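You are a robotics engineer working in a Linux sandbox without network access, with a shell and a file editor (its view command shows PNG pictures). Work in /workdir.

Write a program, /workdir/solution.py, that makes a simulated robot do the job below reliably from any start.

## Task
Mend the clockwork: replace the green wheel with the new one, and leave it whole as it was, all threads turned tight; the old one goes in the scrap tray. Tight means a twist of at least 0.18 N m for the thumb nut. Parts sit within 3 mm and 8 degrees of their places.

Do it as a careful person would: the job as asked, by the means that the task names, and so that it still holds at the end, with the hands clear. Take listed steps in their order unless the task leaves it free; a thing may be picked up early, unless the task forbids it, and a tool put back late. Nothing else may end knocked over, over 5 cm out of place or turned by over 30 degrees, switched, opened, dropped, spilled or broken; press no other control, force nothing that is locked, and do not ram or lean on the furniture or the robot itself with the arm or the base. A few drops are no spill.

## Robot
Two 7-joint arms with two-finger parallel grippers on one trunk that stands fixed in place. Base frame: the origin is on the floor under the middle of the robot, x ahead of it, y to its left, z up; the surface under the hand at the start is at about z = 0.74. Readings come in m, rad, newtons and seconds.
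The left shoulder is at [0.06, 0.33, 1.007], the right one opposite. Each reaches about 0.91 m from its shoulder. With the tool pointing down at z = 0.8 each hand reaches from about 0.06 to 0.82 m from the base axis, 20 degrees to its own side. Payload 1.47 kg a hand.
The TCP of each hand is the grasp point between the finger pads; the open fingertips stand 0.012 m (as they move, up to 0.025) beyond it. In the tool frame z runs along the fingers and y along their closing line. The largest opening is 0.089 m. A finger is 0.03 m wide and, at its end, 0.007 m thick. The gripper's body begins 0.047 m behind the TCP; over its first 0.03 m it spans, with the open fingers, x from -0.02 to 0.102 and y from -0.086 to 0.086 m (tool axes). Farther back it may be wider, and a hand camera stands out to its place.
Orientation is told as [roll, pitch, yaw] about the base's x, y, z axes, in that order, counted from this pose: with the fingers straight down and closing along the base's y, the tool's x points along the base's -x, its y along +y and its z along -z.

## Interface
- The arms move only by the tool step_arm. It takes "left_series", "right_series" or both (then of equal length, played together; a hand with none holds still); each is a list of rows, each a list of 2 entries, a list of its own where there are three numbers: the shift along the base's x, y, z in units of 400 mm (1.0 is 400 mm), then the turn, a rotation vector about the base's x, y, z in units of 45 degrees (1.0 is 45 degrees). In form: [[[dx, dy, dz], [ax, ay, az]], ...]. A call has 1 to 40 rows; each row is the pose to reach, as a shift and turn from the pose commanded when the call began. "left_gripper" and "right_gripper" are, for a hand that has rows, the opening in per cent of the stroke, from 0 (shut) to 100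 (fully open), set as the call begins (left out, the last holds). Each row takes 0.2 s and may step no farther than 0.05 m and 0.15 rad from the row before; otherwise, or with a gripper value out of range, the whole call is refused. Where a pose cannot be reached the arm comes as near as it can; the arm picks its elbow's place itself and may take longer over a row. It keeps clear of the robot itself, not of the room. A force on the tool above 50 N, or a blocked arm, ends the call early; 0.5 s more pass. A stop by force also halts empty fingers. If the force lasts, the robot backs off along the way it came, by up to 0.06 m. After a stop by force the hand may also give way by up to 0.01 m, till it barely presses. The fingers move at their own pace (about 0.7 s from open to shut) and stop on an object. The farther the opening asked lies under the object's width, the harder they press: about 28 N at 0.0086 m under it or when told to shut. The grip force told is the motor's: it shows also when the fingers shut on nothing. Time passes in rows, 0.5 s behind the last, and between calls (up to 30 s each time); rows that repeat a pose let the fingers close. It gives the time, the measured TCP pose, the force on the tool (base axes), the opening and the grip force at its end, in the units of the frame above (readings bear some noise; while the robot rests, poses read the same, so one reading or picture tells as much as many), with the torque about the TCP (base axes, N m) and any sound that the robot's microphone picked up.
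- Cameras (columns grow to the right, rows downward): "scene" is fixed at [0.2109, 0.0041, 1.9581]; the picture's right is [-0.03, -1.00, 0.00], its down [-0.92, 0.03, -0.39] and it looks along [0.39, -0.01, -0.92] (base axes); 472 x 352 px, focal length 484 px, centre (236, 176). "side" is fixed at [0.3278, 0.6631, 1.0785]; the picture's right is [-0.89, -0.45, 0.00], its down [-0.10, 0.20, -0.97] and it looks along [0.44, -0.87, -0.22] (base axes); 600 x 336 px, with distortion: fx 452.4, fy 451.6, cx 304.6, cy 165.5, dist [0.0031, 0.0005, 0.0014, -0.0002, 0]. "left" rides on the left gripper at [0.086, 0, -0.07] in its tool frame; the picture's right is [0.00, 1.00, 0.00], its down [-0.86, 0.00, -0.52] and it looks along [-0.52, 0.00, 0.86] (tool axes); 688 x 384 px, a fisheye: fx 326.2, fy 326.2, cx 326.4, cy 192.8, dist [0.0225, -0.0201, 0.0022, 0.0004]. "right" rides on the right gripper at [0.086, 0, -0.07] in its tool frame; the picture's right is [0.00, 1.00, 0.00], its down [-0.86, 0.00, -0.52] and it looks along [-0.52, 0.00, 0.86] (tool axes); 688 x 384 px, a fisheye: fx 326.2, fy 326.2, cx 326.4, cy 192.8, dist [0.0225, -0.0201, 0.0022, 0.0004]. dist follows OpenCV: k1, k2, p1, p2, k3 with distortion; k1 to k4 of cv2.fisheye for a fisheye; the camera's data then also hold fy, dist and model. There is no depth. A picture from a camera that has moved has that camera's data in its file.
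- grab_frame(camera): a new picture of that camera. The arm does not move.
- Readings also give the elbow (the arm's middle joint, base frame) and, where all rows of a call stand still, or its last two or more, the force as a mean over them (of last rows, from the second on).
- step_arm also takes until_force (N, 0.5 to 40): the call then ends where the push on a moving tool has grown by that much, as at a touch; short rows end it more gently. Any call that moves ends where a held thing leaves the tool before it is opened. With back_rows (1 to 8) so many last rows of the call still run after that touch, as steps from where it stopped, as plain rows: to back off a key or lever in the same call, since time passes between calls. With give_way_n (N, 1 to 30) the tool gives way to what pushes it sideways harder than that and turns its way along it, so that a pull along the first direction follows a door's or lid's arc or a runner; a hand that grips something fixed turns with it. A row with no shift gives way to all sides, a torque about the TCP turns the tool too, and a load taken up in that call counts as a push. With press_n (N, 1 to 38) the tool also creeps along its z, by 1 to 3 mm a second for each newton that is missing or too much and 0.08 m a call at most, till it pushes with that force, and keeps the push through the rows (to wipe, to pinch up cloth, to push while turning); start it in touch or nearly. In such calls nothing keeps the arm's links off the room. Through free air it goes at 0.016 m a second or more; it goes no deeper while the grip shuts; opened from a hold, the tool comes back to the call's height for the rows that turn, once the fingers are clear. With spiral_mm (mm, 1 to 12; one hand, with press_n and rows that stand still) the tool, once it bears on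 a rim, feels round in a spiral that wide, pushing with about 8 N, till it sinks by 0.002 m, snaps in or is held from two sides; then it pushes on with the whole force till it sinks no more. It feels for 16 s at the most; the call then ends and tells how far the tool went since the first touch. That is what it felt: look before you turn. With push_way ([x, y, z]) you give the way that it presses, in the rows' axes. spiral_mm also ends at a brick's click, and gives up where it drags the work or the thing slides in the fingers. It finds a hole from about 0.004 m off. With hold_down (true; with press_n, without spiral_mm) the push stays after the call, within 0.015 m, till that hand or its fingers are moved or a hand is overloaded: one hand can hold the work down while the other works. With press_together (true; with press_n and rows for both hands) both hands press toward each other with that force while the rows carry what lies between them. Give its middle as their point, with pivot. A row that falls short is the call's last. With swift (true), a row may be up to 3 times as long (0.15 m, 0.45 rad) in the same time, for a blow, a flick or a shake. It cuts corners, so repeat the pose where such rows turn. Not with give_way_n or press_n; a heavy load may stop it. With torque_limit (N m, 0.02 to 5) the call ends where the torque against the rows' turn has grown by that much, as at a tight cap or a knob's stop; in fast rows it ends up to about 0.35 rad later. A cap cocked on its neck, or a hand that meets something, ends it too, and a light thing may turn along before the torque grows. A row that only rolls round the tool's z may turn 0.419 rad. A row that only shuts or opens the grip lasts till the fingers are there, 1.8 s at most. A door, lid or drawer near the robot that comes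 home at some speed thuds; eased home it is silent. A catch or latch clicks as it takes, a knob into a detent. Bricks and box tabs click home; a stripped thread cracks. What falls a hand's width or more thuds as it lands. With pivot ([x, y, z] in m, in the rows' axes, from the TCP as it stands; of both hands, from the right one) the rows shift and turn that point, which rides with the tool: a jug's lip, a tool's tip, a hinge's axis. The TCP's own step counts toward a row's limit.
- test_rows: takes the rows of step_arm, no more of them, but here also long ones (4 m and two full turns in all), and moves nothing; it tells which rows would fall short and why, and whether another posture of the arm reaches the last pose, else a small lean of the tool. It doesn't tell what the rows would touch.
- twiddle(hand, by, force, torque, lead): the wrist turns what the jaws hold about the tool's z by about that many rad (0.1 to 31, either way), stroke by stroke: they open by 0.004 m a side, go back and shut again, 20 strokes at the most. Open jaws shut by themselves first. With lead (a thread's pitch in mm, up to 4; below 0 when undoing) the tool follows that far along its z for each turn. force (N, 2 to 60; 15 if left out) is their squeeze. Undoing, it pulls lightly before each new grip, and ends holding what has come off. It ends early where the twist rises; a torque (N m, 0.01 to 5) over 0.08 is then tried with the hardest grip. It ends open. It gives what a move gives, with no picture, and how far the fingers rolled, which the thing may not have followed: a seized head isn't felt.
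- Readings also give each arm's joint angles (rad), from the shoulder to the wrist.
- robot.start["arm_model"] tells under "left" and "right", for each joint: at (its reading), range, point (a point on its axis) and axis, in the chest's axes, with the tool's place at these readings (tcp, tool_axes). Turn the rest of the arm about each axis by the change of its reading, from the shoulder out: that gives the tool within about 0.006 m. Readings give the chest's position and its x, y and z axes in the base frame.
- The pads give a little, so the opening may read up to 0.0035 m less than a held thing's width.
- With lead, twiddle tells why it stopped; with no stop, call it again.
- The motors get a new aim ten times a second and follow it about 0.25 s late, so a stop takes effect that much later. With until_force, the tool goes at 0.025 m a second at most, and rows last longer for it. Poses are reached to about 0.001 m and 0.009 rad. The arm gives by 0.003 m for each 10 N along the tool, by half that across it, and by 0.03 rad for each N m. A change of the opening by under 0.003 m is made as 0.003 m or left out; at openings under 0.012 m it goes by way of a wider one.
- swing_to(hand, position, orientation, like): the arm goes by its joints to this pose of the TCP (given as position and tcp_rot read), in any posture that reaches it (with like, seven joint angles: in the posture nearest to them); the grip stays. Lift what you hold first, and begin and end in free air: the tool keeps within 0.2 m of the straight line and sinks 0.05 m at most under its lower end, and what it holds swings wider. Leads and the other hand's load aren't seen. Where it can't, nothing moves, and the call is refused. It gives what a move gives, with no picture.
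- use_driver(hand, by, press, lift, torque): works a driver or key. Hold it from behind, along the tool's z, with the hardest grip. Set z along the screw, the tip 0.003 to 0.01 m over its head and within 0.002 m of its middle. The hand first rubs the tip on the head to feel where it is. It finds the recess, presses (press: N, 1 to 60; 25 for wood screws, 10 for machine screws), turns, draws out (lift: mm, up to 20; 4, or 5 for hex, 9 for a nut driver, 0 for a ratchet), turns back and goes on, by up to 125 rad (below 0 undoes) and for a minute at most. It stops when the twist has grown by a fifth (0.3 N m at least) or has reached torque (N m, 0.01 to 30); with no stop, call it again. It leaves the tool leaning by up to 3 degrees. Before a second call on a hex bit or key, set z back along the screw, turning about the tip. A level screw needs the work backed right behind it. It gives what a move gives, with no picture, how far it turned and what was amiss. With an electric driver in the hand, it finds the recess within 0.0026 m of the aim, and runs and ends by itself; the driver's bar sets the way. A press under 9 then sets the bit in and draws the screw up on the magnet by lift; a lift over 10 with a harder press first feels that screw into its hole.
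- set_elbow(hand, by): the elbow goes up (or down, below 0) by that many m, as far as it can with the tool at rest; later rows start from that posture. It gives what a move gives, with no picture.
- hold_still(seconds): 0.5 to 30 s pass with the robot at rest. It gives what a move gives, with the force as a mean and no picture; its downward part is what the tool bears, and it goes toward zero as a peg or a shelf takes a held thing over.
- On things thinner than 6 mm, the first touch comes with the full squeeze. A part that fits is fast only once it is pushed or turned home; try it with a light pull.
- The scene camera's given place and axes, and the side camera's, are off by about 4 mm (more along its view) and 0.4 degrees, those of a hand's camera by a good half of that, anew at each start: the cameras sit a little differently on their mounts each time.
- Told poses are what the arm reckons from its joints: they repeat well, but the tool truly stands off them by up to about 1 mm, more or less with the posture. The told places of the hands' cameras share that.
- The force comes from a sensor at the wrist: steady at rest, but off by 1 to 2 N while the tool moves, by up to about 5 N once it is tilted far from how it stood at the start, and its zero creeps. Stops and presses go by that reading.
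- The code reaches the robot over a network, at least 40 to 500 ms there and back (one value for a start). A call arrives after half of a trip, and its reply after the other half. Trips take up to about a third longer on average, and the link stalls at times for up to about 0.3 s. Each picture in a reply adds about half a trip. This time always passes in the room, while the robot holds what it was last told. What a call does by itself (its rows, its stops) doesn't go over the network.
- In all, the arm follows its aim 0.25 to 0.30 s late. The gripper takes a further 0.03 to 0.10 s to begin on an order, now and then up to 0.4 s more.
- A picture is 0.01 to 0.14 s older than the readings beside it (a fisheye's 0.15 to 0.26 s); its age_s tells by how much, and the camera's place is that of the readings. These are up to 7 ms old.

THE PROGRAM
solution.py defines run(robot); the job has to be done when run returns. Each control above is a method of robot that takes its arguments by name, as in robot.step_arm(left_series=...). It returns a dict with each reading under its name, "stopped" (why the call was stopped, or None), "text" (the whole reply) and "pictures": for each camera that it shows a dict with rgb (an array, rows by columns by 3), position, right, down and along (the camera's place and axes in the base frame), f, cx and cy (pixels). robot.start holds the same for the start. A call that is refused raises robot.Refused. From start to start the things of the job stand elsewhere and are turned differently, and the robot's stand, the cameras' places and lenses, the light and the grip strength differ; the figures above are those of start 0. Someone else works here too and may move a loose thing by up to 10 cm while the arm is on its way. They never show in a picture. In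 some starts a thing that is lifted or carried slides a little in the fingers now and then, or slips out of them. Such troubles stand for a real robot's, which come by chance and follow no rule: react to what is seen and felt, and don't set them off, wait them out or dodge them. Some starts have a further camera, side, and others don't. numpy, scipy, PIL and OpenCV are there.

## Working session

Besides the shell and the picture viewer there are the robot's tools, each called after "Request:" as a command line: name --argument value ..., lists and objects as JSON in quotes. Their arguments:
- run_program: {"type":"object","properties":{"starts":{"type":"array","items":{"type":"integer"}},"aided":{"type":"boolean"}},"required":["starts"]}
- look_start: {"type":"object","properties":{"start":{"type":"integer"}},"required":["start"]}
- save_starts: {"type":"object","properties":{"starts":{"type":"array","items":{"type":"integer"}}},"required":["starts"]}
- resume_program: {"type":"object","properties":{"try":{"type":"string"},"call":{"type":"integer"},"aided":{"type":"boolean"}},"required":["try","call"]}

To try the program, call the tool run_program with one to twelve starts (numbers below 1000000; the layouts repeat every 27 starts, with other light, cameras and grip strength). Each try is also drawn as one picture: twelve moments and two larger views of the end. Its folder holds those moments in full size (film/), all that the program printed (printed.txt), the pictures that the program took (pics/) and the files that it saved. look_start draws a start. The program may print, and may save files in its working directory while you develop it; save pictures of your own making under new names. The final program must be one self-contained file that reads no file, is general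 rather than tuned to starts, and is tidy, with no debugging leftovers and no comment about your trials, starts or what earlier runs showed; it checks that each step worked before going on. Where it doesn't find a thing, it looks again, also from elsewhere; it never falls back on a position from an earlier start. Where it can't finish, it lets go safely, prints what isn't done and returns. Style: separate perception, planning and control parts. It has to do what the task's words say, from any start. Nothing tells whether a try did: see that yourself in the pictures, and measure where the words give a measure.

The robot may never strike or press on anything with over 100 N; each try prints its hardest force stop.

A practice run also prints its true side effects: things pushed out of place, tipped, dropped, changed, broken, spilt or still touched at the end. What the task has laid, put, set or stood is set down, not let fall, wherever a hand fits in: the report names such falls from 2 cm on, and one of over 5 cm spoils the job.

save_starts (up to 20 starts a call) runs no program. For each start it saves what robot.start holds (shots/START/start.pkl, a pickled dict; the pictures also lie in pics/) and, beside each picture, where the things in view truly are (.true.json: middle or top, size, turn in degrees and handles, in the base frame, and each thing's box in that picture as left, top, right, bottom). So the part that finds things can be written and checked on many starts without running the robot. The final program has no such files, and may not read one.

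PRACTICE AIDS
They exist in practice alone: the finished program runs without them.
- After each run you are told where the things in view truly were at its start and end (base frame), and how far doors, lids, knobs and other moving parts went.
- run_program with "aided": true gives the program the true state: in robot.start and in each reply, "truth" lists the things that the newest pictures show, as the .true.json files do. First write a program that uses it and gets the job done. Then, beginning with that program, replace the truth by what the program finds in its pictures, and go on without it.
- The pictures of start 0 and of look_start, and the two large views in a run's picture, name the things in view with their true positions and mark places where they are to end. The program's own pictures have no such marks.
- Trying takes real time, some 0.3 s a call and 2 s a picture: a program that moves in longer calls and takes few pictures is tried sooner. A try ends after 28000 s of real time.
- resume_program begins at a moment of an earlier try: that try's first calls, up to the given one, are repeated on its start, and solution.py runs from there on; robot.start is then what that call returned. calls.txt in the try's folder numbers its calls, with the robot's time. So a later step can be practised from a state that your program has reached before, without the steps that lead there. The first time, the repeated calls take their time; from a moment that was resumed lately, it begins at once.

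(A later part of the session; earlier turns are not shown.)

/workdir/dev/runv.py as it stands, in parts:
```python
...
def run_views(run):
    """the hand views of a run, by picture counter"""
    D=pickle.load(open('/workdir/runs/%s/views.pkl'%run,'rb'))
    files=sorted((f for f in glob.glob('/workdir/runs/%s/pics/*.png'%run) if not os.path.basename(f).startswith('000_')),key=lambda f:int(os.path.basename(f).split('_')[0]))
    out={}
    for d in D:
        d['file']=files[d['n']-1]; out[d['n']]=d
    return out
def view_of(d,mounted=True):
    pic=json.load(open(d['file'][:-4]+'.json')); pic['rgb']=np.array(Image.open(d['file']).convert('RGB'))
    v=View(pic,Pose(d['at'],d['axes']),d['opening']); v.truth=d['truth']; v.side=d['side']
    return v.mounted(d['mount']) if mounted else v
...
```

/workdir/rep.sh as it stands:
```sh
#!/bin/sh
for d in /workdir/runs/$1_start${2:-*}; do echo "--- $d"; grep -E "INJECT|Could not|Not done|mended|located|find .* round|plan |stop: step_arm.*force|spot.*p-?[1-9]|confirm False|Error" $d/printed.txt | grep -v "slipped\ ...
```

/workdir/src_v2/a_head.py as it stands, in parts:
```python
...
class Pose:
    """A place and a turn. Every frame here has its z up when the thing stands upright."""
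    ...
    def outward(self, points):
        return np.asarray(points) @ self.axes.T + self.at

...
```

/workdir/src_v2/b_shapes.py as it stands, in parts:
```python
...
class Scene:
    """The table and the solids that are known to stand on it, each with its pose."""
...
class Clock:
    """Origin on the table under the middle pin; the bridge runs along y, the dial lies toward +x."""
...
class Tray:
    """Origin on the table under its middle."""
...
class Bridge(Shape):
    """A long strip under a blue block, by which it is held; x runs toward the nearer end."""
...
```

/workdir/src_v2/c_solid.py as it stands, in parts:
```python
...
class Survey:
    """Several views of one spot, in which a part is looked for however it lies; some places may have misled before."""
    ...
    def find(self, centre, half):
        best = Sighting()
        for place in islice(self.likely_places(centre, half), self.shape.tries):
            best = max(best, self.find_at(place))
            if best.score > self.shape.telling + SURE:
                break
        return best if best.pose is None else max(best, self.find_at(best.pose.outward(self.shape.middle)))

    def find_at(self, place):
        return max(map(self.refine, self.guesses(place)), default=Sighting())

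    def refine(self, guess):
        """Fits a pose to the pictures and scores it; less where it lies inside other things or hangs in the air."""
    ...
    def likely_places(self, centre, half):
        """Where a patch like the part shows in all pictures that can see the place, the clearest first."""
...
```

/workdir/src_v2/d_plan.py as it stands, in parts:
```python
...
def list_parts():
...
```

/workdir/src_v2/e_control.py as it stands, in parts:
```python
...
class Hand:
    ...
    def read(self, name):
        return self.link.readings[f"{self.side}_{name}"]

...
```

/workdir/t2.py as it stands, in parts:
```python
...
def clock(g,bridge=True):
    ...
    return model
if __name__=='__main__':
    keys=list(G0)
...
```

```bash
cd /workdir && for s in 2 3 6 7 18 19 21 23 26; do ./rep.sh 019 $s | grep -E "^---|INJECT|Could not|Not done|mended|stop:|confirm False|Error" | cut -c1-130; done
```

```text
--- /workdir/runs/019_start2
 291.2 #160 INJECT right thumb nut [495.8 -71.3 793.6]
 329.1 #187 INJECT bridge [568. 93.8 867.2]
 538.0 #301 INJECT green wheel [605.7 4.7 878.7]
 675.4 #389 INJECT steel wheel [605.1 -28.7 883. ]
The clockwork is mended.
--- /workdir/runs/019_start3
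 325.3 #177 INJECT right thumb nut [ 446.9 -120.1 785.6]
 334.5 #184 v28 confirm False agree 0.26 share 1.00 [ 1.9 -0.68 0.01] T[0.439, -0.115, 0.747] y160 tilt0
Could not take off the right thumb nut yet: the right thumb nut is not where it was.
 385.4 #216 INJECT bridge [ 468.7 -179.4 866.9]
 582.9 #323 INJECT green wheel [555.1 -45. 883.3]
 712.2 #408 INJECT steel wheel [555.6 -78.2 888.1]
 964.8 #563 v85 confirm False agree 0.94 share 1.00 [1.75 3.86 0.01] T[0.441, -0.111, 0.747] y148 tilt0
Could not fit the right thumb nut yet: the right thumb nut is not where it was.
The clockwork is mended.
--- /workdir/runs/019_start6
 380.0 #216 INJECT steel wheel [604.2 -29.2 881.6]
 433.5 #250 INJECT steel wheel [500.9 0.7 893.1]
 494.6 #286 INJECT green wheel [605. 5.2 880.5]
 589.0 #345 INJECT new wheel [537.9 217.4 815.7]
 699.0 #419 INJECT steel wheel [605. -29.8 851.7]
The clockwork is mended.
--- /workdir/runs/019_start7
 184.0 #111 INJECT left thumb nut [576.1 234.6 862.7]
 531.7 #317 INJECT right thumb nut [578.2 76.2 863.5]
 762.9 #466 INJECT green wheel [524.6 -37.1 888.3]
 965.9 #582 INJECT new wheel [700. 307.8 853.4]
1091.0 #677 INJECT bridge [496. 295.1 785.2]
The clockwork is mended.
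--- /workdir/runs/019_start18
 367.9 #218 INJECT steel wheel [488.6 89.2 891.7]
 445.9 #266 INJECT green wheel [554.8 104.8 879.5]
 503.3 #303 INJECT green wheel [598.4 -75.8 888.9]
 946.8 #588 INJECT right thumb nut [446. 31.7 774.8]
The clockwork is mended.
--- /workdir/runs/019_start19
 302.4 #165 INJECT right thumb nut [574.6 75.6 863.4]
 464.7 #257 INJECT bridge [476.2 -39.9 837. ]
 533.1 #295 INJECT steel wheel [604.3 120.7 856.9]
 669.2 #384 INJECT green wheel [435.6 -86. 855.1]
The clockwork is mended.
--- /workdir/runs/019_start21
 214.2 #108 INJECT left thumb nut [609.7 34.4 863. ]
 649.2 #323 INJECT right thumb nut [ 544.2 -120. 844.9]
 817.4 #426 v72 confirm False agree 0.02 share 1.00 [-0.76 0.63 0.01] T[0.577, 0.265, 0.759] y80 tilt47
Could not fit the new wheel yet: the new wheel is not where it was.
The clockwork is mended.
--- /workdir/runs/019_start23
 180.9 #100 INJECT left thumb nut [534.6 83.1 863. ]
 436.3 #242 INJECT bridge [603.8 24.6 856.6]
 721.9 #432 v62 confirm False agree 0.01 share 1.00 [-0.66 0.45 0. ] T[0.406, 0.026, 0.747] y-22 tilt0
Could not fit the left thumb nut yet: the left thumb nut is not where it was.
The clockwork is mended.
--- /workdir/runs/019_start26
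 307.9 #179 INJECT bridge [554.9 172.7 855.7]
 354.4 #210 INJECT bridge [498. 286.7 866.7]
 444.7 #258 INJECT steel wheel [554.9 119.9 887.8]
Could not fit the left thumb nut yet: the fingers did not close on the left thumb nut.
The clockwork is mended.
```

```bash
cd /workdir && ./rep.sh 019 0 | head -30; cat dev/cases.py
```

```text
--- /workdir/runs/019_start0
 63.0 #45 v16 find new wheel round [624.87 255.3 ] score 0.40 [555.73 82.58 760.97] tilt1 T[0.556, 0.083, 0.76] y-66 tilt0 51s
 107.3 #57 v20 find new wheel round [555.48 82.98] score 0.55 [555.53 83.11 761.18] tilt0 T[0.556, 0.083, 0.76] y-66 tilt0 5s
 107.3 #57 located new wheel standing
 357.9 #196 INJECT bridge [555.1 312.6 837.9]
 381.9 #215 v35 find bridge round [555.1 312.6] score 0.27 [662.41 169.38 783.02] tilt164 T[0.546, 0.296, 0.749] y-120 tilt0 54s
 425.2 #227 v39 find bridge round [525. 375.41] score 0.15 [575.06 444.02 753.23] tilt169 T[0.546, 0.296, 0.749] y-120 tilt0 61s
 469.1 #239 v43 find bridge round [624.87 255.3 ] score 0.72 [545.52 296.54 749.24] tilt2 T[0.546, 0.296, 0.749] y-120 tilt0 12s
 494.4 #251 v47 find bridge round [555.44 312.75] score 0.28 [660.09 159.54 776.29] tilt164 T[0.546, 0.296, 0.749] y-120 tilt0 53s
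 538.3 #263 v51 find bridge round [715.02 385.2 ] score 0.34 [567.43 311.92 749.66] tilt173 T[0.546, 0.296, 0.749] y-120 tilt0 50s
 583.4 #275 v55 find bridge round [524.68 85.41] score 0.37 [615.59 61.2 773.02] tilt157 T[0.546, 0.296, 0.749] y-120 tilt0 32s
 627.0 #287 v59 find bridge round [684.64 55.23] score 0.16 [665.33 117.67 788.98] tilt170 T[0.546, 0.296, 0.749] y-120 tilt0 52s
 670.5 #299 v63 find bridge round [814.76 155.09] score 0.16 [681.79 98.01 792.22] tilt168 T[0.546, 0.296, 0.749] y-120 tilt0 39s
 719.1 #312 v67 find bridge round [ 534.45 -114.6 ] score 0.36 [620.06 27.87 788.82] tilt168 T[0.546, 0.296, 0.749] y-120 tilt0 33s
 762.9 #324 v71 find bridge round [814.53 -44.91] score 0.21 [ 982.49 -159.76 757.54] tilt171 T[0.546, 0.296, 0.749] y-120 tilt0 39s
 805.8 #336 v75 find bridge round [ 704.42 -144.79] score 0.26 [666.36 -40.28 769.9 ] tilt177 T[0.546, 0.296, 0.749] y-120 tilt0 43s
Could not find the bridge yet: the bridge is not in sight.
 858.2 #353 v79 find bridge round [555.1 312.6] score 0.29 [675.91 154.21 777.91] tilt146 T[0.546, 0.296, 0.749] y-120 tilt0 54s
 901.2 #365 v83 find bridge round [525. 375.41] score 0.14 [519.6 496.42 751.04] tilt176 T[0.546, 0.296, 0.749] y-120 tilt0 61s
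 944.8 #377 v87 find bridge round [624.87 255.3 ] score 0.69 [545.92 296.22 750.14] tilt1 T[0.546, 0.296, 0.749] y-120 tilt0 11s
 968.5 #389 v91 find bridge round [555.73 312.44] score 0.29 [672.7 155.69 779. ] tilt149 T[0.546, 0.296, 0.749] y-120 tilt0 53s
1012.1 #401 v95 find bridge round [715.02 385.2 ] score 0.39 [559.82 295.41 753.1 ] tilt168 T[0.546, 0.296, 0.749] y-120 tilt0 52s
1057.1 #413 v99 find bridge round [524.68 85.41] score 0.28 [614.81 43.42 777.97] tilt165 T[0.546, 0.296, 0.749] y-120 tilt0 32s
1100.7 #425 v103 find bridge round [684.64 55.23] score 0.17 [678.45 66.68 792.77] tilt170 T[0.546, 0.296, 0.749] y-120 tilt0 45s
1144.2 #437 v107 find bridge round [814.76 155.09] score 0.16 [682.44 98.3 791.74] tilt169 T[0.546, 0.296, 0.749] y-120 tilt0 37s
1193.0 #450 v111 find bridge round [ 534.45 -114.6 ] score 0.36 [620.36 27.32 789.13] tilt168 T[0.546, 0.296, 0.749] y-120 tilt0 28s
1235.4 #462 v115 find bridge round [814.53 -44.91] score 0.31 [ 922.74 -219.62 757.46] tilt146 T[0.546, 0.296, 0.749] y-120 tilt0 35s
1278.2 #474 v119 find bridge round [ 704.42 -144.79] score 0.23 [658.55 -39.43 778.37] tilt157 T[0.546, 0.296, 0.749] y-120 tilt0 42s
Could not find the bridge yet: the bridge is not in sight.
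1330.7 #491 v123 find bridge round [555.1 312.6] score 0.31 [683.62 152.43 775.7 ] tilt151 T[0.546, 0.296, 0.749] y-120 tilt0 50s
exec(open('/workdir/dev/runv.py').read())
import time
from multiprocessing import Pool
C=drop_cases(); ORDER=[p.name for p in list_parts()]
def setup(i):
    c=C[i]; vs=[view_of(d) for d in c['ds']]; parts=list_parts(); k=ORDER.index(c['name'])
    clock=c['clock']; wood=wood_colour(vs,clock.at)
    for v in vs: v.wood=wood
    things=[(Clock.solid,clock)]+[(p.shape.solid,clock@p.seat) for p in parts[k+1:5]]
    return c,parts[k].shape,vs,Scene(things)
def centre_of(sh,p): return p.outward((0,0,-sh.height/2)) if sh.round else p.outward((-0.019,0,-0.009))
_st=pickle.load(open('/workdir/shots/0/start.pkl','rb'))
REACH=[Reach(_st['arm_model'][s],np.array(_st['chest position'])) for s in ('left','right')]
```

```bash
cd /workdir && cat dev/load.py; cat src/c_see.py
```

```text
import sys,glob,pickle,json,numpy as np,cv2
np.set_printoptions(precision=2,suppress=True,linewidth=200)
exec(''.join(open(f).read() for f in sorted(glob.glob('/workdir/src/[a-d]_*.py'))))
def load(f,mount=None):
    d=pickle.load(open('/workdir/runs/'+f+'.pkl','rb'))
    hand=Pose(d['pos'],d['R']@np.diag([-1.,1,-1])) if d['pic'].get('model')=='fisheye' else None
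    v=View(d['pic'],hand,d['opening'])
    if mount is not None: v=v.mounted(mount)
    v.truth=d['truth']; v.side=d.get('side'); v.name=f
    return v
def truth(v,name): return [t for t in v.truth or [] if t['name']==name]
def overlay(v,model,pose,scale=3,half=110):
    e=model(pose.inward(v.camera.at)); e=e[v.shows(pose.outward(e.at))]
    im=cv2.resize(v.rgb[...,::-1].astype(np.uint8),None,fx=scale,fy=scale,interpolation=cv2.INTER_CUBIC)
    for p in v.project(pose.outward(e.at)): cv2.circle(im,tuple(((p+.5)*scale).astype(int)),1,(255,255,0),-1)
    if half is None: return im
    c=(v.project(pose.at)*scale).astype(int); h=int(half*scale)
    im=cv2.copyMakeBorder(im,h,h,h,h,cv2.BORDER_CONSTANT); c=np.clip(c,0,[im.shape[1]-2*h,im.shape[0]-2*h])
    return im[c[1]:c[1]+2*h,c[0]:c[0]+2*h]
def sheet(ims,cols,name='/workdir/m1.png'):
    ims=list(ims)+[np.zeros_like(ims[0])]*(-len(ims)%cols)
    cv2.imwrite(name,np.vstack([np.hstack(ims[i:i+cols]) for i in range(0,len(ims),cols)]))
def shot_truth(s):
    T={}
    for f in glob.glob('/workdir/shots/%d/pics/*.true.json'%s):
        d=json.load(open(f))
        for t in (d if isinstance(d,list) else d.get('things',d)): T[t['name']]=t
    return T
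# ======================================================================== perception

SURE = 0.1  # by how much a score has to pass a shape's telling one for a search to end at once


class View:
    """One picture with its camera; a hand's picture also knows where the fingers are and how the table's wood looks."""

    def __init__(self, picture, hand=None, opening=None, wood=None):
        self.rgb = picture["rgb"].astype(np.float32)
        self.level = float(np.median(self.rgb[::8, ::8, 1]))
        u, _, vt = np.linalg.svd(np.array([picture["right"], picture["down"], picture["along"]], float).T)
        self.camera = Pose(picture["position"], u @ vt)
        self.focal = np.array([picture["f"], picture.get("fy", picture["f"])])
        self.centre = np.array([picture["cx"], picture["cy"]]) - 0.5
        self.fisheye = picture.get("model") == "fisheye"
        self.dist = np.array(picture.get("dist", np.zeros(5)), float)
        self.hand, self.opening, self.wood = hand, opening, wood

    def mounted(self, error):
        """The same picture, with the camera corrected for how it sits on its mount."""
        view = copy.copy(self)
        view.camera = self.camera.nudged(error)
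        return view

    def project(self, points):
        q = self.camera.inward(points)
        r = np.hypot(q[..., 0], q[..., 1]) + 1e-12
        k = self.dist
        if self.fisheye:
            angle = np.arctan2(r, q[..., 2])
            s = angle ** 2
            scale = angle * (1 + s * (k[0] + s * (k[1] + s * (k[2] + s * k[3])))) / r
        else:
            depth = np.maximum(q[..., 2], 1e-3)
            s = (r / depth) ** 2
            scale = (1 + s * (k[0] + s * k[1])) / depth
        return q[..., :2] * scale[..., None] * self.focal + self.centre

    def pixel_size(self, point):
        return np.linalg.norm(point - self.camera.at) / self.focal[0]

    def shows(self, points):
        """Which points lie inside the picture and are not hidden by the fingers."""
        pixels = self.project(points)
        seen = np.all((pixels > 3) & (pixels < np.array(self.rgb.shape[1::-1]) - 4), axis=-1)
        if self.hand is None:
            return seen
        seen &= np.linalg.norm(pixels - self.centre, axis=-1) < 1.02 * self.focal[0]
        eye, points = self.hand.inward(self.camera.at), self.hand.inward(points)
        tip, inner = -finger_length(self.opening), self.opening / 2
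        for x, y0, y1, z in ((0.0162, -0.0007, 0.0085, -0.0012), (0.0162, 0.001, 0.0165, 0.010), (0.0175, 0.001, 0.08, 0.034)):
            for low, high in ((inner + y0, inner + y1), (-inner - y1, -inner - y0)):
                seen &= ~behind_box(eye, points, (-x, low, tip + z), (x, high, tip + z + 0.055))
        return seen

    def colours(self, points):
        pixels = self.project(np.atleast_2d(points)).astype(np.float32)
        grid = pixels.reshape(len(pixels), -1, 2)
        rgb = cv2.remap(self.rgb, grid[..., 0], grid[..., 1], cv2.INTER_LINEAR, borderMode=cv2.BORDER_REPLICATE)
        return rgb.reshape(*pixels.shape[:-1], 3)


class TopView:
    """A view redrawn as a map of one level plane; rows run along x and columns along y."""

    def __init__(self, view, centre, half, z, step):
        ticks = np.arange(-round(half / step), round(half / step) + 1) * step
        self.points = np.stack(np.meshgrid(centre[0] + ticks, centre[1] + ticks, [z], indexing="ij"), -1)[:, :, 0]
        self.step = step
        self.rgb = view.colours(self.points)
        self.seen = view.shows(self.points)
        self.level = view.level


@dataclass
class Fit:
    pose: Pose
    support: float
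    count: int
    mount: np.ndarray


def trace_edges(view, edges, pose, span):
    """For each edge point: the nearest like edge across it in the picture, the way across, and its weight."""
    points = pose.outward(edges.at)
    pixels = view.project(points)
    along = unit(view.project(points + 1e-4 * edges.along @ pose.axes.T) - pixels)
    across = np.c_[-along[:, 1], along[:, 0]]
    outward = view.project(points + 1e-4 * edges.out @ pose.axes.T) - pixels
    across *= np.where((outward * across).sum(1) < 0, -1, 1)[:, None]
    steps = np.arange(-span - 3, span + 3.01, 0.5)
    profile = 0
    for beside in (-1.2, 0, 1.2):
        grid = ((pixels + beside * along)[:, None] + steps[:, None] * across[:, None]).astype(np.float32)
        profile = profile + cv2.remap(view.rgb, grid[..., 0], grid[..., 1], cv2.INTER_LINEAR, borderMode=cv2.BORDER_REPLICATE) / 3
    slope = 2 * gaussian_filter1d(profile, 1.6, axis=1, order=1)
    change = np.where(edges.tone.any(1)[:, None], (slope * edges.tone[:, None]).sum(2), np.linalg.norm(slope, axis=2) / 1.4)
    inner, where = change[:, 1:-1], steps[1:-1]
    is_peak = (inner >= change[:, :-2]) & (inner > change[:, 2:]) & (np.abs(where) <= span)
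    merit = is_peak * np.maximum(inner, 0) * np.exp(-0.5 * (where / (0.7 * span)) ** 2)
    rows, best = np.arange(len(merit)), merit.argmax(1) + 1
    before, top, after = (change[rows, best + k] for k in (-1, 0, 1))
    found = merit.max(1) > 0
    offset = found * (steps[best] + 0.25 * (before - after) / np.minimum(before - 2 * top + after, -1e-6))
    weight = found * top ** 2 / (top ** 2 + (0.025 * view.level) ** 2)
    return pixels + offset[:, None] * across, across, weight


def fit_edges(views, model, guess, spread, spans):
    """Moves a thing's edges onto those in the views.

    spread is the doubt about the guess along and about its axes; six more values also free the camera's mount.
    spans are the search widths in pixels, round by round.
    """
    spread = np.maximum(spread, 1e-6)
    state = np.zeros(len(spread))

    def placed(state):
        return guess.nudged(state), [view.mounted(state[6:]) if len(state) > 6 else view for view in views]

    def misfit(state, traces):
        pose, cameras = placed(state)
        return np.concatenate([((cameras[k].project(pose.outward(at)) - pixels) * across).sum(1)
                               for k, at, pixels, across, _ in traces])

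    for span in spans:
        pose, cameras = placed(state)
        traces = []
        for k, view in enumerate(cameras):
            edges = model(pose.inward(view.camera.at))
            edges = edges[view.shows(pose.outward(edges.at))]
            if len(edges.at):
                traces.append((k, edges.at, *trace_edges(view, edges, pose, span)))
        if not traces:
            return Fit(guess, 0.0, 0, state[6:])
        weight = np.concatenate([trace[-1] for trace in traces])
        error = misfit(state, traces)
        slope = np.array([(misfit(state + 1e-5 * d, traces) - error) / 1e-5 for d in np.eye(len(state))]).T
        change = np.zeros(len(state))
        for scale in max(0.5, span / 5) * np.array([3, 3, 1, 1, 1, 1, 1, 1]):
            w = weight / (1 + ((error + slope @ change) / scale) ** 2)
            normal = slope.T @ (slope * w[:, None]) + np.diag(spread ** -2)
            change = -np.linalg.solve(normal, slope.T @ (w * error) + state / spread ** 2)
        state = state + change
    support = float((weight * (np.abs(error + slope @ change) < 1.0)).mean())
    return Fit(placed(state)[0], support, len(weight), state[6:])


def find_clock(view, centre, half, yaws, step):
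    """Rough pose of the clock, by matching a sketch of its black base, brass plate and white dial."""
    top = TopView(view, centre, half + 0.15, TABLE + Clock.plate_top, step)
    if not top.seen.any():
        return None
    image = np.where(top.seen[..., None], top.rgb, np.median(top.rgb[top.seen], axis=0)).astype(np.float32)
    cells = round(0.15 / step)
    grid = np.stack(np.meshgrid(*[np.arange(-cells, cells + 1) * step] * 2, [0], indexing="ij"), -1)[:, :, 0]
    middle = np.array([(Clock.base[0] + Clock.base[1]) / 2, 0, 0])
    best_score, best_pose = 0.35, None
    for yaw in yaws:
        local = Pose.level((0, 0, 0), yaw).inward(grid) + middle
        x, y = local[..., 0], np.abs(local[..., 1])
        sketch = np.full(grid.shape, (170, 125, 80), np.float32)
        for (front, back, side), colour in ((Clock.base, (25, 20, 18)), (Clock.plate, (135, 85, 25))):
            sketch[(x > front) & (x < back) & (y < side)] = colour
        sketch[gap(local, Clock.dial) < Clock.dial_radius] = (215, 190, 160)
        score = cv2.matchTemplate(image, cv2.GaussianBlur(sketch, (0, 0), 0.8), cv2.TM_CCOEFF_NORMED)
        row, column = np.unravel_index(score.argmax(), score.shape)
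        if score[row, column] > best_score:
            place = [*top.points[row + cells, column + cells, :2], TABLE]
            best_score, best_pose = score[row, column], Pose.level(place, yaw) @ Pose(-middle)
    return best_pose


def calibrate(views, rough, doubt):
    """The clock's pose and the camera's mounting error, from views of the whole clock at several turns of the hand."""
    spread = np.r_[doubt, doubt, 0.0002, 0.001, 0.001, 7 * doubt, [0.003] * 3, [0.006] * 3]
    return fit_edges(views, Clock.whole_edges, rough, spread, (12, 8, 5, 3, 2, 2))


def refit_clock(views, rough, doubt):
    """The pose of the clock, whole or not, from views of a camera that is already calibrated."""
    return fit_edges(views, Clock.edges, rough, (doubt, doubt, 0.0002, 0.001, 0.001, 7 * doubt), (12, 8, 5, 3, 2, 2))


def fit_clock(view, guess):
    return fit_edges([view], Clock.edges, guess, (0.001, 0.001, 0.0005, 0.001, 0.001, 0.002), (5, 3, 2, 2))


def wood_colour(views, centre):
    tops = [TopView(view, centre, 0.22, TABLE, 0.006) for view in views]
    return np.median(np.vstack([top.rgb[top.seen] / top.level for top in tops]), axis=0)


def find_tray(view, centre, half):
    """The pose of the red tray, if the view shows all of it."""
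    top = TopView(view, centre, half + Tray.side, TABLE + Tray.rim / 2, 0.003)
    red, green, blue = np.moveaxis(cv2.GaussianBlur(top.rgb, (0, 0), 0.8) + 2, -1, 0)
    mask = (top.seen & (red > 1.8 * green) & (blue > 0.65 * green)).astype(np.uint8)
    outlines = cv2.findContours(cv2.morphologyEx(mask, cv2.MORPH_OPEN, np.ones((3, 3), np.uint8)), cv2.RETR_EXTERNAL, cv2.CHAIN_APPROX_SIMPLE)[0]
    for outline in sorted(outlines, key=cv2.contourArea, reverse=True):
        (column, row), sides, angle = cv2.minAreaRect(outline)
        filled = cv2.contourArea(outline) / max(sides[0] * sides[1], 1)
        if filled > 0.6 and all(-0.02 < side * top.step - Tray.side < 0.03 for side in sides):
            place = top.points[0, 0, :2] + np.array([row, column]) * top.step
            return Pose.level([*place, TABLE], -np.radians(angle))
    return None


def fit_standing(view, shape, guess):
    """The pose of an upright part that stands within a few millimetres of the guess."""
    return fit_edges([view], shape.edges, guess, (0.002, 0.002, 0.0002, 0, 0, 0 if shape.round else 0.03), (7, 4, 2, 1.5))


def fit_lying(views, shape, guess):
    """The pose of a part in any attitude."""
    spread = (0.002, 0.002, 0.002, 0.1, 0.1, 0 if shape.round else 0.1)
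    return fit_edges(views, shape.solid.edges, guess, spread, (4, 3, 2, 1.5) if shape.round else (12, 8, 5, 3, 2))


def fit_held(view, shape, guess):
    """The pose of a part in its usual grip, in which it may have slid or tipped."""
    return fit_edges([view], shape.edges, guess, (0.003, 0.0005, 0.002, 0.005, 0.012, 0.01), (8, 5, 3, 2, 1.5))


def rise_on_pin(view, shape, seat):
    """How far above its seat a part stands on its pin or studs; None where it does not show there."""
    fits = [fit_edges([view], shape.edges, seat.shifted(rise * UP), (0.0004, 0.0004, 0.002, 0, 0, 0.004), (4, 3, 2, 1.5))
            for rise in np.arange(0, min(shape.travel, 0.026), 0.002)]
    best = max(fits, key=lambda fit: fit.support)
    return best.pose.at[2] - seat.at[2] if best.support > 0.4 else None


def green_in(view, tray):
    """Whether the green wheel shows inside the tray."""
    top = TopView(view, tray.at, Tray.side / 2 - 0.01, TABLE + 0.024, 0.002)
    return (top.seen & (top.rgb[..., 1] > 1.05 * top.rgb[..., 0])).sum() * top.step ** 2 > 0.0003


class Clutter:
    """How far from bare the table looks round a place: anything that stands on it shows by its edges."""

    def __init__(self, view, centre):
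        top = TopView(view, centre, 0.34, TABLE, 0.002)
        seen = top.seen.astype(np.float32)[..., None]
        smooth = cv2.GaussianBlur(top.rgb * seen, (0, 0), 2) / np.maximum(cv2.GaussianBlur(seen, (0, 0), 2), 1e-3)[..., None]
        slope = np.linalg.norm(np.gradient(np.log(smooth + 0.1 * view.level), axis=(0, 1)), axis=(0, 3))
        self.top, self.map = top, np.where(top.seen, slope, 0.3).astype(np.float32)

    def forbid(self, place):
        self.map[gap(self.top.points, place) < 0.02] = 1.0

    def within(self, radius):
        """A function that gives the worst clutter within the radius of each place."""
        size = 2 * round(radius / self.top.step) + 1
        worst = cv2.dilate(self.map, cv2.getStructuringElement(cv2.MORPH_ELLIPSE, (size, size)))

        def at(places):
            cells = np.round((places - self.top.points[0, 0])[..., :2] / self.top.step).astype(int)
            return worst[tuple(np.clip(cells, 0, len(worst) - 1).T)]
        return at
```

```bash
cd /workdir && cat > t27.py <<'E'
exec(open('/workdir/dev/runv.py').read())
import time
V=run_views('019_start0')
def views(a): 
    out=[]
    for n in range(a,a+4):
        v=view_of(V[n]); v.wood=V[n]['wood']; out.append(v)
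    return out
def scene_of(d,name):
    P={p.name:p for p in list_parts()}; clock=Pose(*d['clock'])
    th=[(Clock.solid,clock),(Tray.solid,Pose(*d['tray']))]
    for n,pose,seated,lost,standing in d['parts']:
        if n!=name and not lost: th.append((P[n].shape.solid,clock@P[n].seat if seated else Pose(*pose)))
    return Scene(th)
if __name__=='__main__':
    vs=views(32); sc=scene_of(V[32],'bridge'); S=Survey(vs,sc,Bridge)
    for k,p in enumerate(islice(S.likely_places((0.555,0.3126),0.17),12)): print(k,p*1e3)
    vs2=views(40); S2=Survey(vs2,sc,Bridge); b=S2.find((0.625,0.255),0.17); print(b.score,b.pose.outward(Bridge.middle))
    r=S.refine(b.pose); print(r.score,r.pose.outward(Bridge.middle))
    r=S.find_at(b.pose.outward(Bridge.middle)); print(r.score,r.pose.outward(Bridge.middle))
    cv2.imwrite('m1.png',np.vstack([np.hstack([v.rgb[...,::-1] for v in vs[:2]]),np.hstack([v.rgb[...,::-1] for v in vs[2:]])]).astype(np.uint8))
E
python3 t27.py
```

```text
0 [573.  470.6 749. ]
1 [573.  458.6 757. ]
2 [573.  470.6 761. ]
3 [573.  458.6 745. ]
4 [573.  446.6 765. ]
5 [557.  318.6 749. ]
6 [557.  318.6 761. ]
7 [585.  474.6 745. ]
8 [585.  462.6 753. ]
9 [561.  470.6 745. ]
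10 [585.  458.6 765. ]
11 [553.  306.6 749. ]
0.7153437043269624 [0.56 0.31 0.75]
0.6194492568151191 [0.55 0.31 0.75]
0.619674564038293 [0.56 0.31 0.75]
```

View /workdir/m1.png

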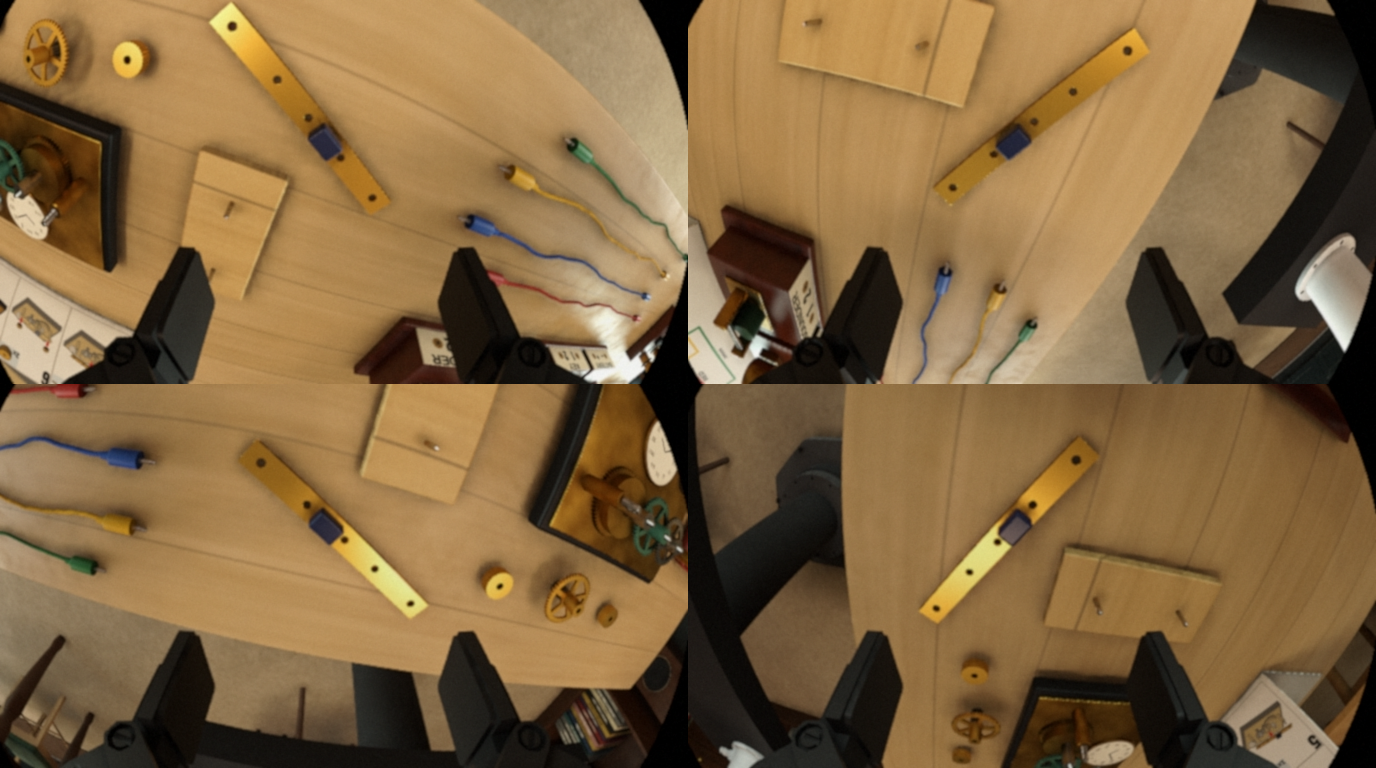

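```bash
cd /workdir && grep -n -B9 -A1 "did not get round" runs/019_start5/printed.txt | cut -c1-220; echo; grep -n -B14 -A8 "did not close" runs/019_start26/printed.txt | cut -c1-220
```

```text
97- 887.2 #441 == find the green wheel
98- 902.9 #452   v75 find green wheel round [481.5 -92.6] score 0.41 [ 438.28 -180.19  759.83] tilt139 T[0.437, -0.18, 0.76] y35 tilt139 69s
99- 950.9 #464   v79 find green wheel round [ 443.94 -168.02] score 0.46 [ 437.89 -180.21  759.25] tilt139 T[0.437, -0.18, 0.76] y35 tilt139 5s
100- 950.9 #464   located green wheel fallen
101- 950.9 #464 == stand the green wheel up
102- 950.9 #464   plan 1 cost 1.90 w14 room6 p32 r4 y-111 after 52 mid [-16.18   0.     2.78] 2s
103- 950.9 #464   plan -1 cost 1.98 w14 room6 p24 r-1 y-117 after 60 mid [-15.32   0.     0.64] 3s
104- 977.0 #472   v81 confirm True agree 0.60 share 1.00 [-0.25 -0.56  0.1 ] T[0.437, -0.18, 0.76] y35 tilt139
105- 988.1 #477   feel r to 786.3 got 789.3 True xy err  F [0.0, -0.8, -0.2] M [0.09, 0.04, -0.03]
106:Could not stand the green wheel up yet: the fingers did not get round the green wheel.
107-1007.5 #486 == find the green wheel
--
129-1565.4 #670   feel r to 752.8 got 770.9 True xy err  F [-0.3, -0.8, 0.0] M [0.08, -0.04, 0.07]
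130-1582.2 #678 == find the green wheel
131-1597.6 #689   v140 find green wheel round [ 530.56 -166.  ] score 0.50 [ 512.22 -172.7   758.92] tilt46 T[0.512, -0.172, 0.759] y-132 tilt47 5s
132-1597.6 #689   located green wheel fallen
133-1597.6 #689 == stand the green wheel up
134-1597.6 #689   plan 1 cost 0.26 w51 room6 p0 r0 y-164 after 0 mid [ 0. -0.  8.] 1s
135-1597.6 #689   plan -1 cost 0.25 w14 room6 p0 r0 y-164 after 0 mid [10.8  -0.   -2.41] 2s
136-1620.9 #696   v142 confirm True agree 0.64 share 1.00 [1.16 0.37 2.25] T[0.512, -0.172, 0.759] y-132 tilt47
137-1631.6 #701   feel r to 787.1 got 790.7 True xy err [ 0.48 -0.91] F [-0.2, -1.4, -0.4] M [0.21, -0.01, 0.0]
138:Could not stand the green wheel up yet: the fingers did not get round the green wheel.
139-1649.4 #708 == find the green wheel

96- 637.7 #401   feel l to 828.2 got 843.3 True xy err [0.28 0.05] F [-2.1, -2.1, 0.9] M [-0.03, 0.04, 0.0]
97- 645.8 #409   v61 clock [ 0.18  0.45 -0.51] -0.6 q0.88 n114
98- 645.8 #409   v61 rise 1.03 q0.84
99- 645.8 #409 == fit the bridge
100- 650.8 #412   v62 confirm True agree 0.87 share 0.85 [0.49 0.93 0.04] T[0.487, 0.276, 0.749] y-88 tilt0
101- 663.1 #422   grip left bridge [487.5 293.3 771.2] op 0.0153 gf 27.9 F [-0.7, -0.2, 1.0] j 
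102- 669.4 #427   v63 held [  0.11  -0.06 -13.69] d [ 0.11 -0.06  0.06] [-0.32 -1.53 -0.73] tilt0 q0.88 n97 [555.38 152.97 840.21] T[0.555, 0.154, 0.84] y-91 tilt1
103- 669.4 #427   v63 clock [ 0.16 -0.03 -0.51] 1.4 q0.98 n102
104- 675.1 #432   feel l to 851.7 got 851.4 False xy err [0.14 0.46] F [0.0, -0.1, -0.6] M [0.03, 0.0, 0.0]
105- 678.9 #434   feel l to 836.2 got 839.6 True xy err [0.24 0.36] F [-0.1, -0.1, -0.5] M [0.03, -0.01, 0.0]
106- 683.1 #438   v64 clock [ 0.35 -0.11 -0.28] 1.1 q0.98 n102
107- 683.1 #438   v64 rise 0.63 q0.90
108- 683.1 #438 == fit the left thumb nut
109- 686.8 #441   v65 confirm True agree 1.06 share 1.00 [0.37 0.34 0.07] T[0.446, 0.23, 0.747] y47 tilt0
110:Could not fit the left thumb nut yet: the fingers did not close on the left thumb nut.
111- 713.3 #458 == find the left thumb nut
112- 724.6 #469   v69 find left thumb nut round [446.64 228.62] score 0.90 [471.12 282.65 747.81] tilt4 T[0.47, 0.284, 0.747] y52 tilt0 2s
113- 740.3 #481   v73 find left thumb nut round [470.63 282.4 ] score 0.92 [470.93 282.26 748.15] tilt1 T[0.47, 0.284, 0.747] y52 tilt0 2s
114- 740.3 #481   located left thumb nut standing
115- 740.3 #481 == fit the left thumb nut
116- 747.5 #485   v74 confirm True agree 1.05 share 1.00 [ 0.24 -0.    0.06] T[0.47, 0.284, 0.747] y52 tilt0
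117- 759.9 #495   grip left left thumb nut [471.1 282.3 768.3] op 0.0252 gf 28.2 F [0.0, 0.0, 1.1] j 
118- 767.5 #500   v75 held [ -1.53  -0.14 -12.06] d [-1.53 -0.14  1.02] [-0.16 -2.94 -0.  ] tilt0 q0.99 n70 [556.33 232.87 838.93] T[0.556, 0.236, 0.838] y42 tilt0
```

```bash
cd /workdir && grep -h -A7 "== stand the" runs/01[89]_start*/printed.txt | grep -E "==|plan|grip|Could" | cut -c1-150 | awk '{$1="";$2="";print}' | cut -c1-110 | head -150
```

```text
  == stand the right thumb nut up
  plan 1 cost 0.67 w26 room6 p-24 r1 y122 after 36 mid [ 1.71 -0. 4. ] 1s
  plan -1 cost 0.64 w26 room6 p0 r-1 y-58 after 35 mid [6.5 0. 8.02] 1s
  grip right right thumb nut [552.9 -74.1 770.2] op 0.0255 gf 27.7 F [0.2, -0.6, 0.4] j
  == stand the steel wheel up
  plan 1 cost 0.68 w45 room6 p0 r-1 y136 after 4 mid [-4. 0. 8.] 2s
  plan -1 cost 0.72 w45 room6 p0 r-1 y136 after 4 mid [-4. 0. 8.] 2s
  grip left steel wheel [505.8 136.9 777. ] op 0.0453 gf 27.7 F [0.2, -0.3, 1.9] j
  == stand the left thumb nut up
  plan 1 cost 3.26 w26 room6 p24 r0 y33 after 100 mid [-9.03 0. 0.22] 2s
  plan -1 cost 3.28 w26 room6 p31 r0 y63 after 102 mid [-9.34 -0. 0.39] 1s
  grip left left thumb nut [546.4 133.1 772. ] op 0.0256 gf 28.5 F [0.2, 0.3, 0.6] j [0.77, 0.438, -0.325, 2.1
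  == stand the green wheel up
  plan 1 cost 2.37 w14 room6 p15 r-20 y71 after 72 mid [-21.43 0. -2.42] 1s
  plan -1 cost 2.03 w14 room6 p8 r-1 y92 after 76 mid [-12.79 0. -3.19] 3s
  grip right green wheel [ 669.5 -169.1 793.2] op 0.0127 gf 27.8 F [0.5, 0.3, 2.0] j [0.735, 0.85, -0.695, 1.5
  == stand the green wheel up
  plan 1 cost 0.29 w51 room6 p0 r3 y164 after 0 mid [-0. -0. 8.] 1s
  plan -1 cost 0.30 w51 room6 p0 r-3 y170 after 0 mid [-0. -0. 8.] 2s
  grip right green wheel [ 549.9 -153.6 774.9] op 0.0517 gf 27.6 F [0.4, -0.3, 0.4] j
  == stand the green wheel up
  plan 1 cost 0.21 w51 room6 p-31 r5 y175 after 0 mid [4. 0. 8.] 1s
  plan -1 cost 0.25 w51 room6 p-31 r5 y175 after 0 mid [4. 0. 8.] 2s
  grip right green wheel [694.6 -68.8 774.4] op 0.0516 gf 27.8 F [-0.3, 0.0, -0.5] j [1.002, 0.915, -0.641, 1.
  == stand the right thumb nut up
  plan 1 cost 0.06 w26 room6 p0 r0 y-174 after 0 mid [0.03 0. 5.5 ] 4s
  plan -1 cost 0.04 w26 room6 p0 r0 y-154 after 0 mid [0.02 0. 5.5 ] 4s
  grip left right thumb nut [570. 65. 794.7] op 0.0255 gf 27.4 F [0.2, 0.4, 0.3] j
  == stand the bridge up
  plan 1 cost 0.20 w22 room6 p0 r0 y170 after 0 mid [-0.09 0. 2.5 ] 1s
  plan -1 cost 0.21 w22 room6 p0 r0 y170 after 0 mid [-0.09 0. 2.5 ] 0s
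  grip left bridge [567.9 95.6 800.1] op 0.0221 gf 27.7 F [0.1, -0.4, 0.6] j
  == stand the left thumb nut up
  plan 1 cost 3.21 w26 room6 p31 r0 y33 after 103 mid [-9.31 0. 0.37] 2s
  plan -1 cost 3.18 w26 room6 p31 r0 y63 after 103 mid [-9.31 0. 0.37] 2s
  grip left left thumb nut [552.6 39.8 771.4] op 0.0256 gf 27.7 F [0.2, -0.1, 0.1] j [1.049, 0.607, -0.422, 1.
  == stand the left thumb nut up
  plan 1 cost 0.63 w26 room6 p0 r-1 y137 after 35 mid [ 6.5 -0. 8.01] 1s
  plan -1 cost 0.67 w26 room6 p0 r-1 y137 after 35 mid [ 6.5 -0. 8.01] 1s
  grip left left thumb nut [502.1 11.2 769.7] op 0.0256 gf 27.9 F [0.0, -0.3, 0.4] j
  == stand the new wheel up
  plan 1 cost 0.21 w51 room6 p24 r-4 y64 after 0 mid [ 0. -0. 8.] 2s
  plan -1 cost 0.11 w51 room6 p-31 r-2 y-124 after 0 mid [0. 0. 8.] 1s
  grip left new wheel [574.4 257.8 773.2] op 0.0516 gf 27.7 F [0.6, -0.4, 0.0] j [0.789, 0.483, -0.567, 2.196,
  == stand the left thumb nut up
  plan 1 cost 0.47 w26 room6 p-15 r0 y-175 after 0 mid [0.69 0. 2.6 ] 4s
  plan -1 cost 0.47 w26 room6 p0 r0 y-15 after 0 mid [8. 0. 5.5] 3s
  grip left left thumb nut [524.9 84.2 771.1] op 0.0252 gf 27.9 F [-0.3, 0.0, -0.4] j [0.703, 0.408, -0.199, 2
  == stand the bridge up
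  plan 1 cost 0.19 w15 room6 p0 r0 y102 after 0 mid [4. 0. 3.5] 0s
  plan -1 cost 0.19 w15 room6 p0 r0 y-77 after 0 mid [-4. 0. 3.5] 0s
  grip right bridge [ 491.5 -175.1 772.5] op 0.0149 gf 27.6 F [-0.3, 0.8, 0.0] j
  == stand the right thumb nut up
  plan 1 cost 0.22 w26 room6 p0 r0 y-165 after 0 mid [-7.97 0. 5.5 ] 4s
  plan -1 cost 0.21 w26 room6 p0 r0 y-165 after 0 mid [-7.97 0. 5.5 ] 4s
  grip right right thumb nut [623.8 -30.4 795.1] op 0.026 gf 27.6 F [-0.5, 0.3, -0.1] j
  == stand the green wheel up
  plan 1 cost 1.90 w14 room6 p32 r4 y-111 after 52 mid [-16.18 0. 2.78] 2s
  plan -1 cost 1.98 w14 room6 p24 r-1 y-117 after 60 mid [-15.32 0. 0.64] 3s
  stand the green wheel up yet: the fingers did not get round the green wheel.
  == find the green wheel
  == stand the green wheel up
  plan 1 cost 1.92 w51 room6 p23 r-1 y-117 after 60 mid [-0. 0. 8.] 2s
  plan -1 cost 1.98 w51 room6 p23 r-1 y-117 after 60 mid [-0. 0. 8.] 2s
  grip right green wheel [ 441.8 -174.3 771.4] op 0.0515 gf 27.9 F [-0.8, -1.6, 2.8] j [0.693, 0.405, -0.211, 
  == stand the green wheel up
  plan 1 cost 0.26 w51 room6 p0 r0 y-164 after 0 mid [ 0. -0. 8.] 1s
  plan -1 cost 0.25 w14 room6 p0 r0 y-164 after 0 mid [10.8 -0. -2.41] 2s
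  stand the green wheel up yet: the fingers did not get round the green wheel.
  == find the green wheel
  == stand the green wheel up
  plan 1 cost 0.26 w51 room6 p0 r0 y-164 after 0 mid [-0. 0. 8.] 2s
  plan -1 cost 0.25 w51 room6 p0 r0 y-164 after 0 mid [-0. 0. 8.] 3s
  grip right green wheel [ 511.3 -172.6 774.5] op 0.0515 gf 28.0 F [0.0, -1.2, -0.1] j
  == stand the green wheel up
  plan 1 cost 0.16 w51 room6 p-31 r-2 y166 after 0 mid [-0. 0. 8.] 2s
  plan -1 cost 0.18 w51 room6 p-31 r-2 y166 after 0 mid [-0. 0. 8.] 2s
  grip right green wheel [478.7 -81. 771.4] op 0.0515 gf 27.8 F [-0.7, -0.5, 0.0] j [1.164, 0.382, -0.621, 2.3
  == stand the left thumb nut up
  plan 1 cost 4.43 w26 room6 p-15 r0 y173 after 131 mid [-3.31 0. 0.1 ] 3s
  plan -1 cost 4.45 w26 room6 p-15 r0 y-176 after 131 mid [-3.31 0. 0.1 ] 1s
  grip left left thumb nut [527. 204. 769.5] op 0.0253 gf 28.0 F [-0.5, 0.4, 1.2] j [0.258, 0.305, -0.01, 2.42
  == stand the left thumb nut up
  plan 1 cost 3.16 w26 room6 p32 r0 y38 after 103 mid [-9.31 -0. 0.37] 3s
  plan -1 cost 3.19 w26 room6 p32 r0 y58 after 103 mid [-9.32 -0. 0.37] 2s
  grip left left thumb nut [495.5 225.8 770.9] op 0.0256 gf 28.0 F [0.1, -0.1, 0.0] j [0.363, 0.251, -0.028, 2
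  == stand the left thumb nut up
  plan 1 cost 0.69 w26 room6 p-8 r0 y162 after 42 mid [6.48 0. 8.32] 1s
  plan -1 cost 0.75 w26 room6 p-8 r0 y162 after 42 mid [6.48 0. 8.32] 1s
  grip left left thumb nut [488.3 176.6 771.1] op 0.025 gf 27.9 F [0.3, 0.1, -0.2] j [0.38, 0.253, -0.033, 2.4
  == stand the right thumb nut up
  plan 1 cost 0.10 w26 room6 p0 r0 y-164 after 0 mid [-3.92 -0. 5.5 ] 5s
  plan -1 cost 0.09 w26 room6 p0 r0 y-164 after 0 mid [-3.92 -0. 5.5 ] 4s
  grip left right thumb nut [567.8 78.1 794.5] op 0.0253 gf 27.7 F [-0.1, -0.2, -0.1] j
  == stand the green wheel up
  plan 1 cost 1.35 w14 room6 p-8 r28 y104 after 0 mid [ -3.61 0. -10.43] 14s
  plan -1 cost 1.26 w14 room6 p-15 r-28 y-81 after 0 mid [12.21 -0. -6.21] 8s
  grip right green wheel [546.7 -12.7 788.8] op 0.0131 gf 28.2 F [-0.2, 0.5, 1.3] j [0.52, 0.949, -0.159, 1.15
```

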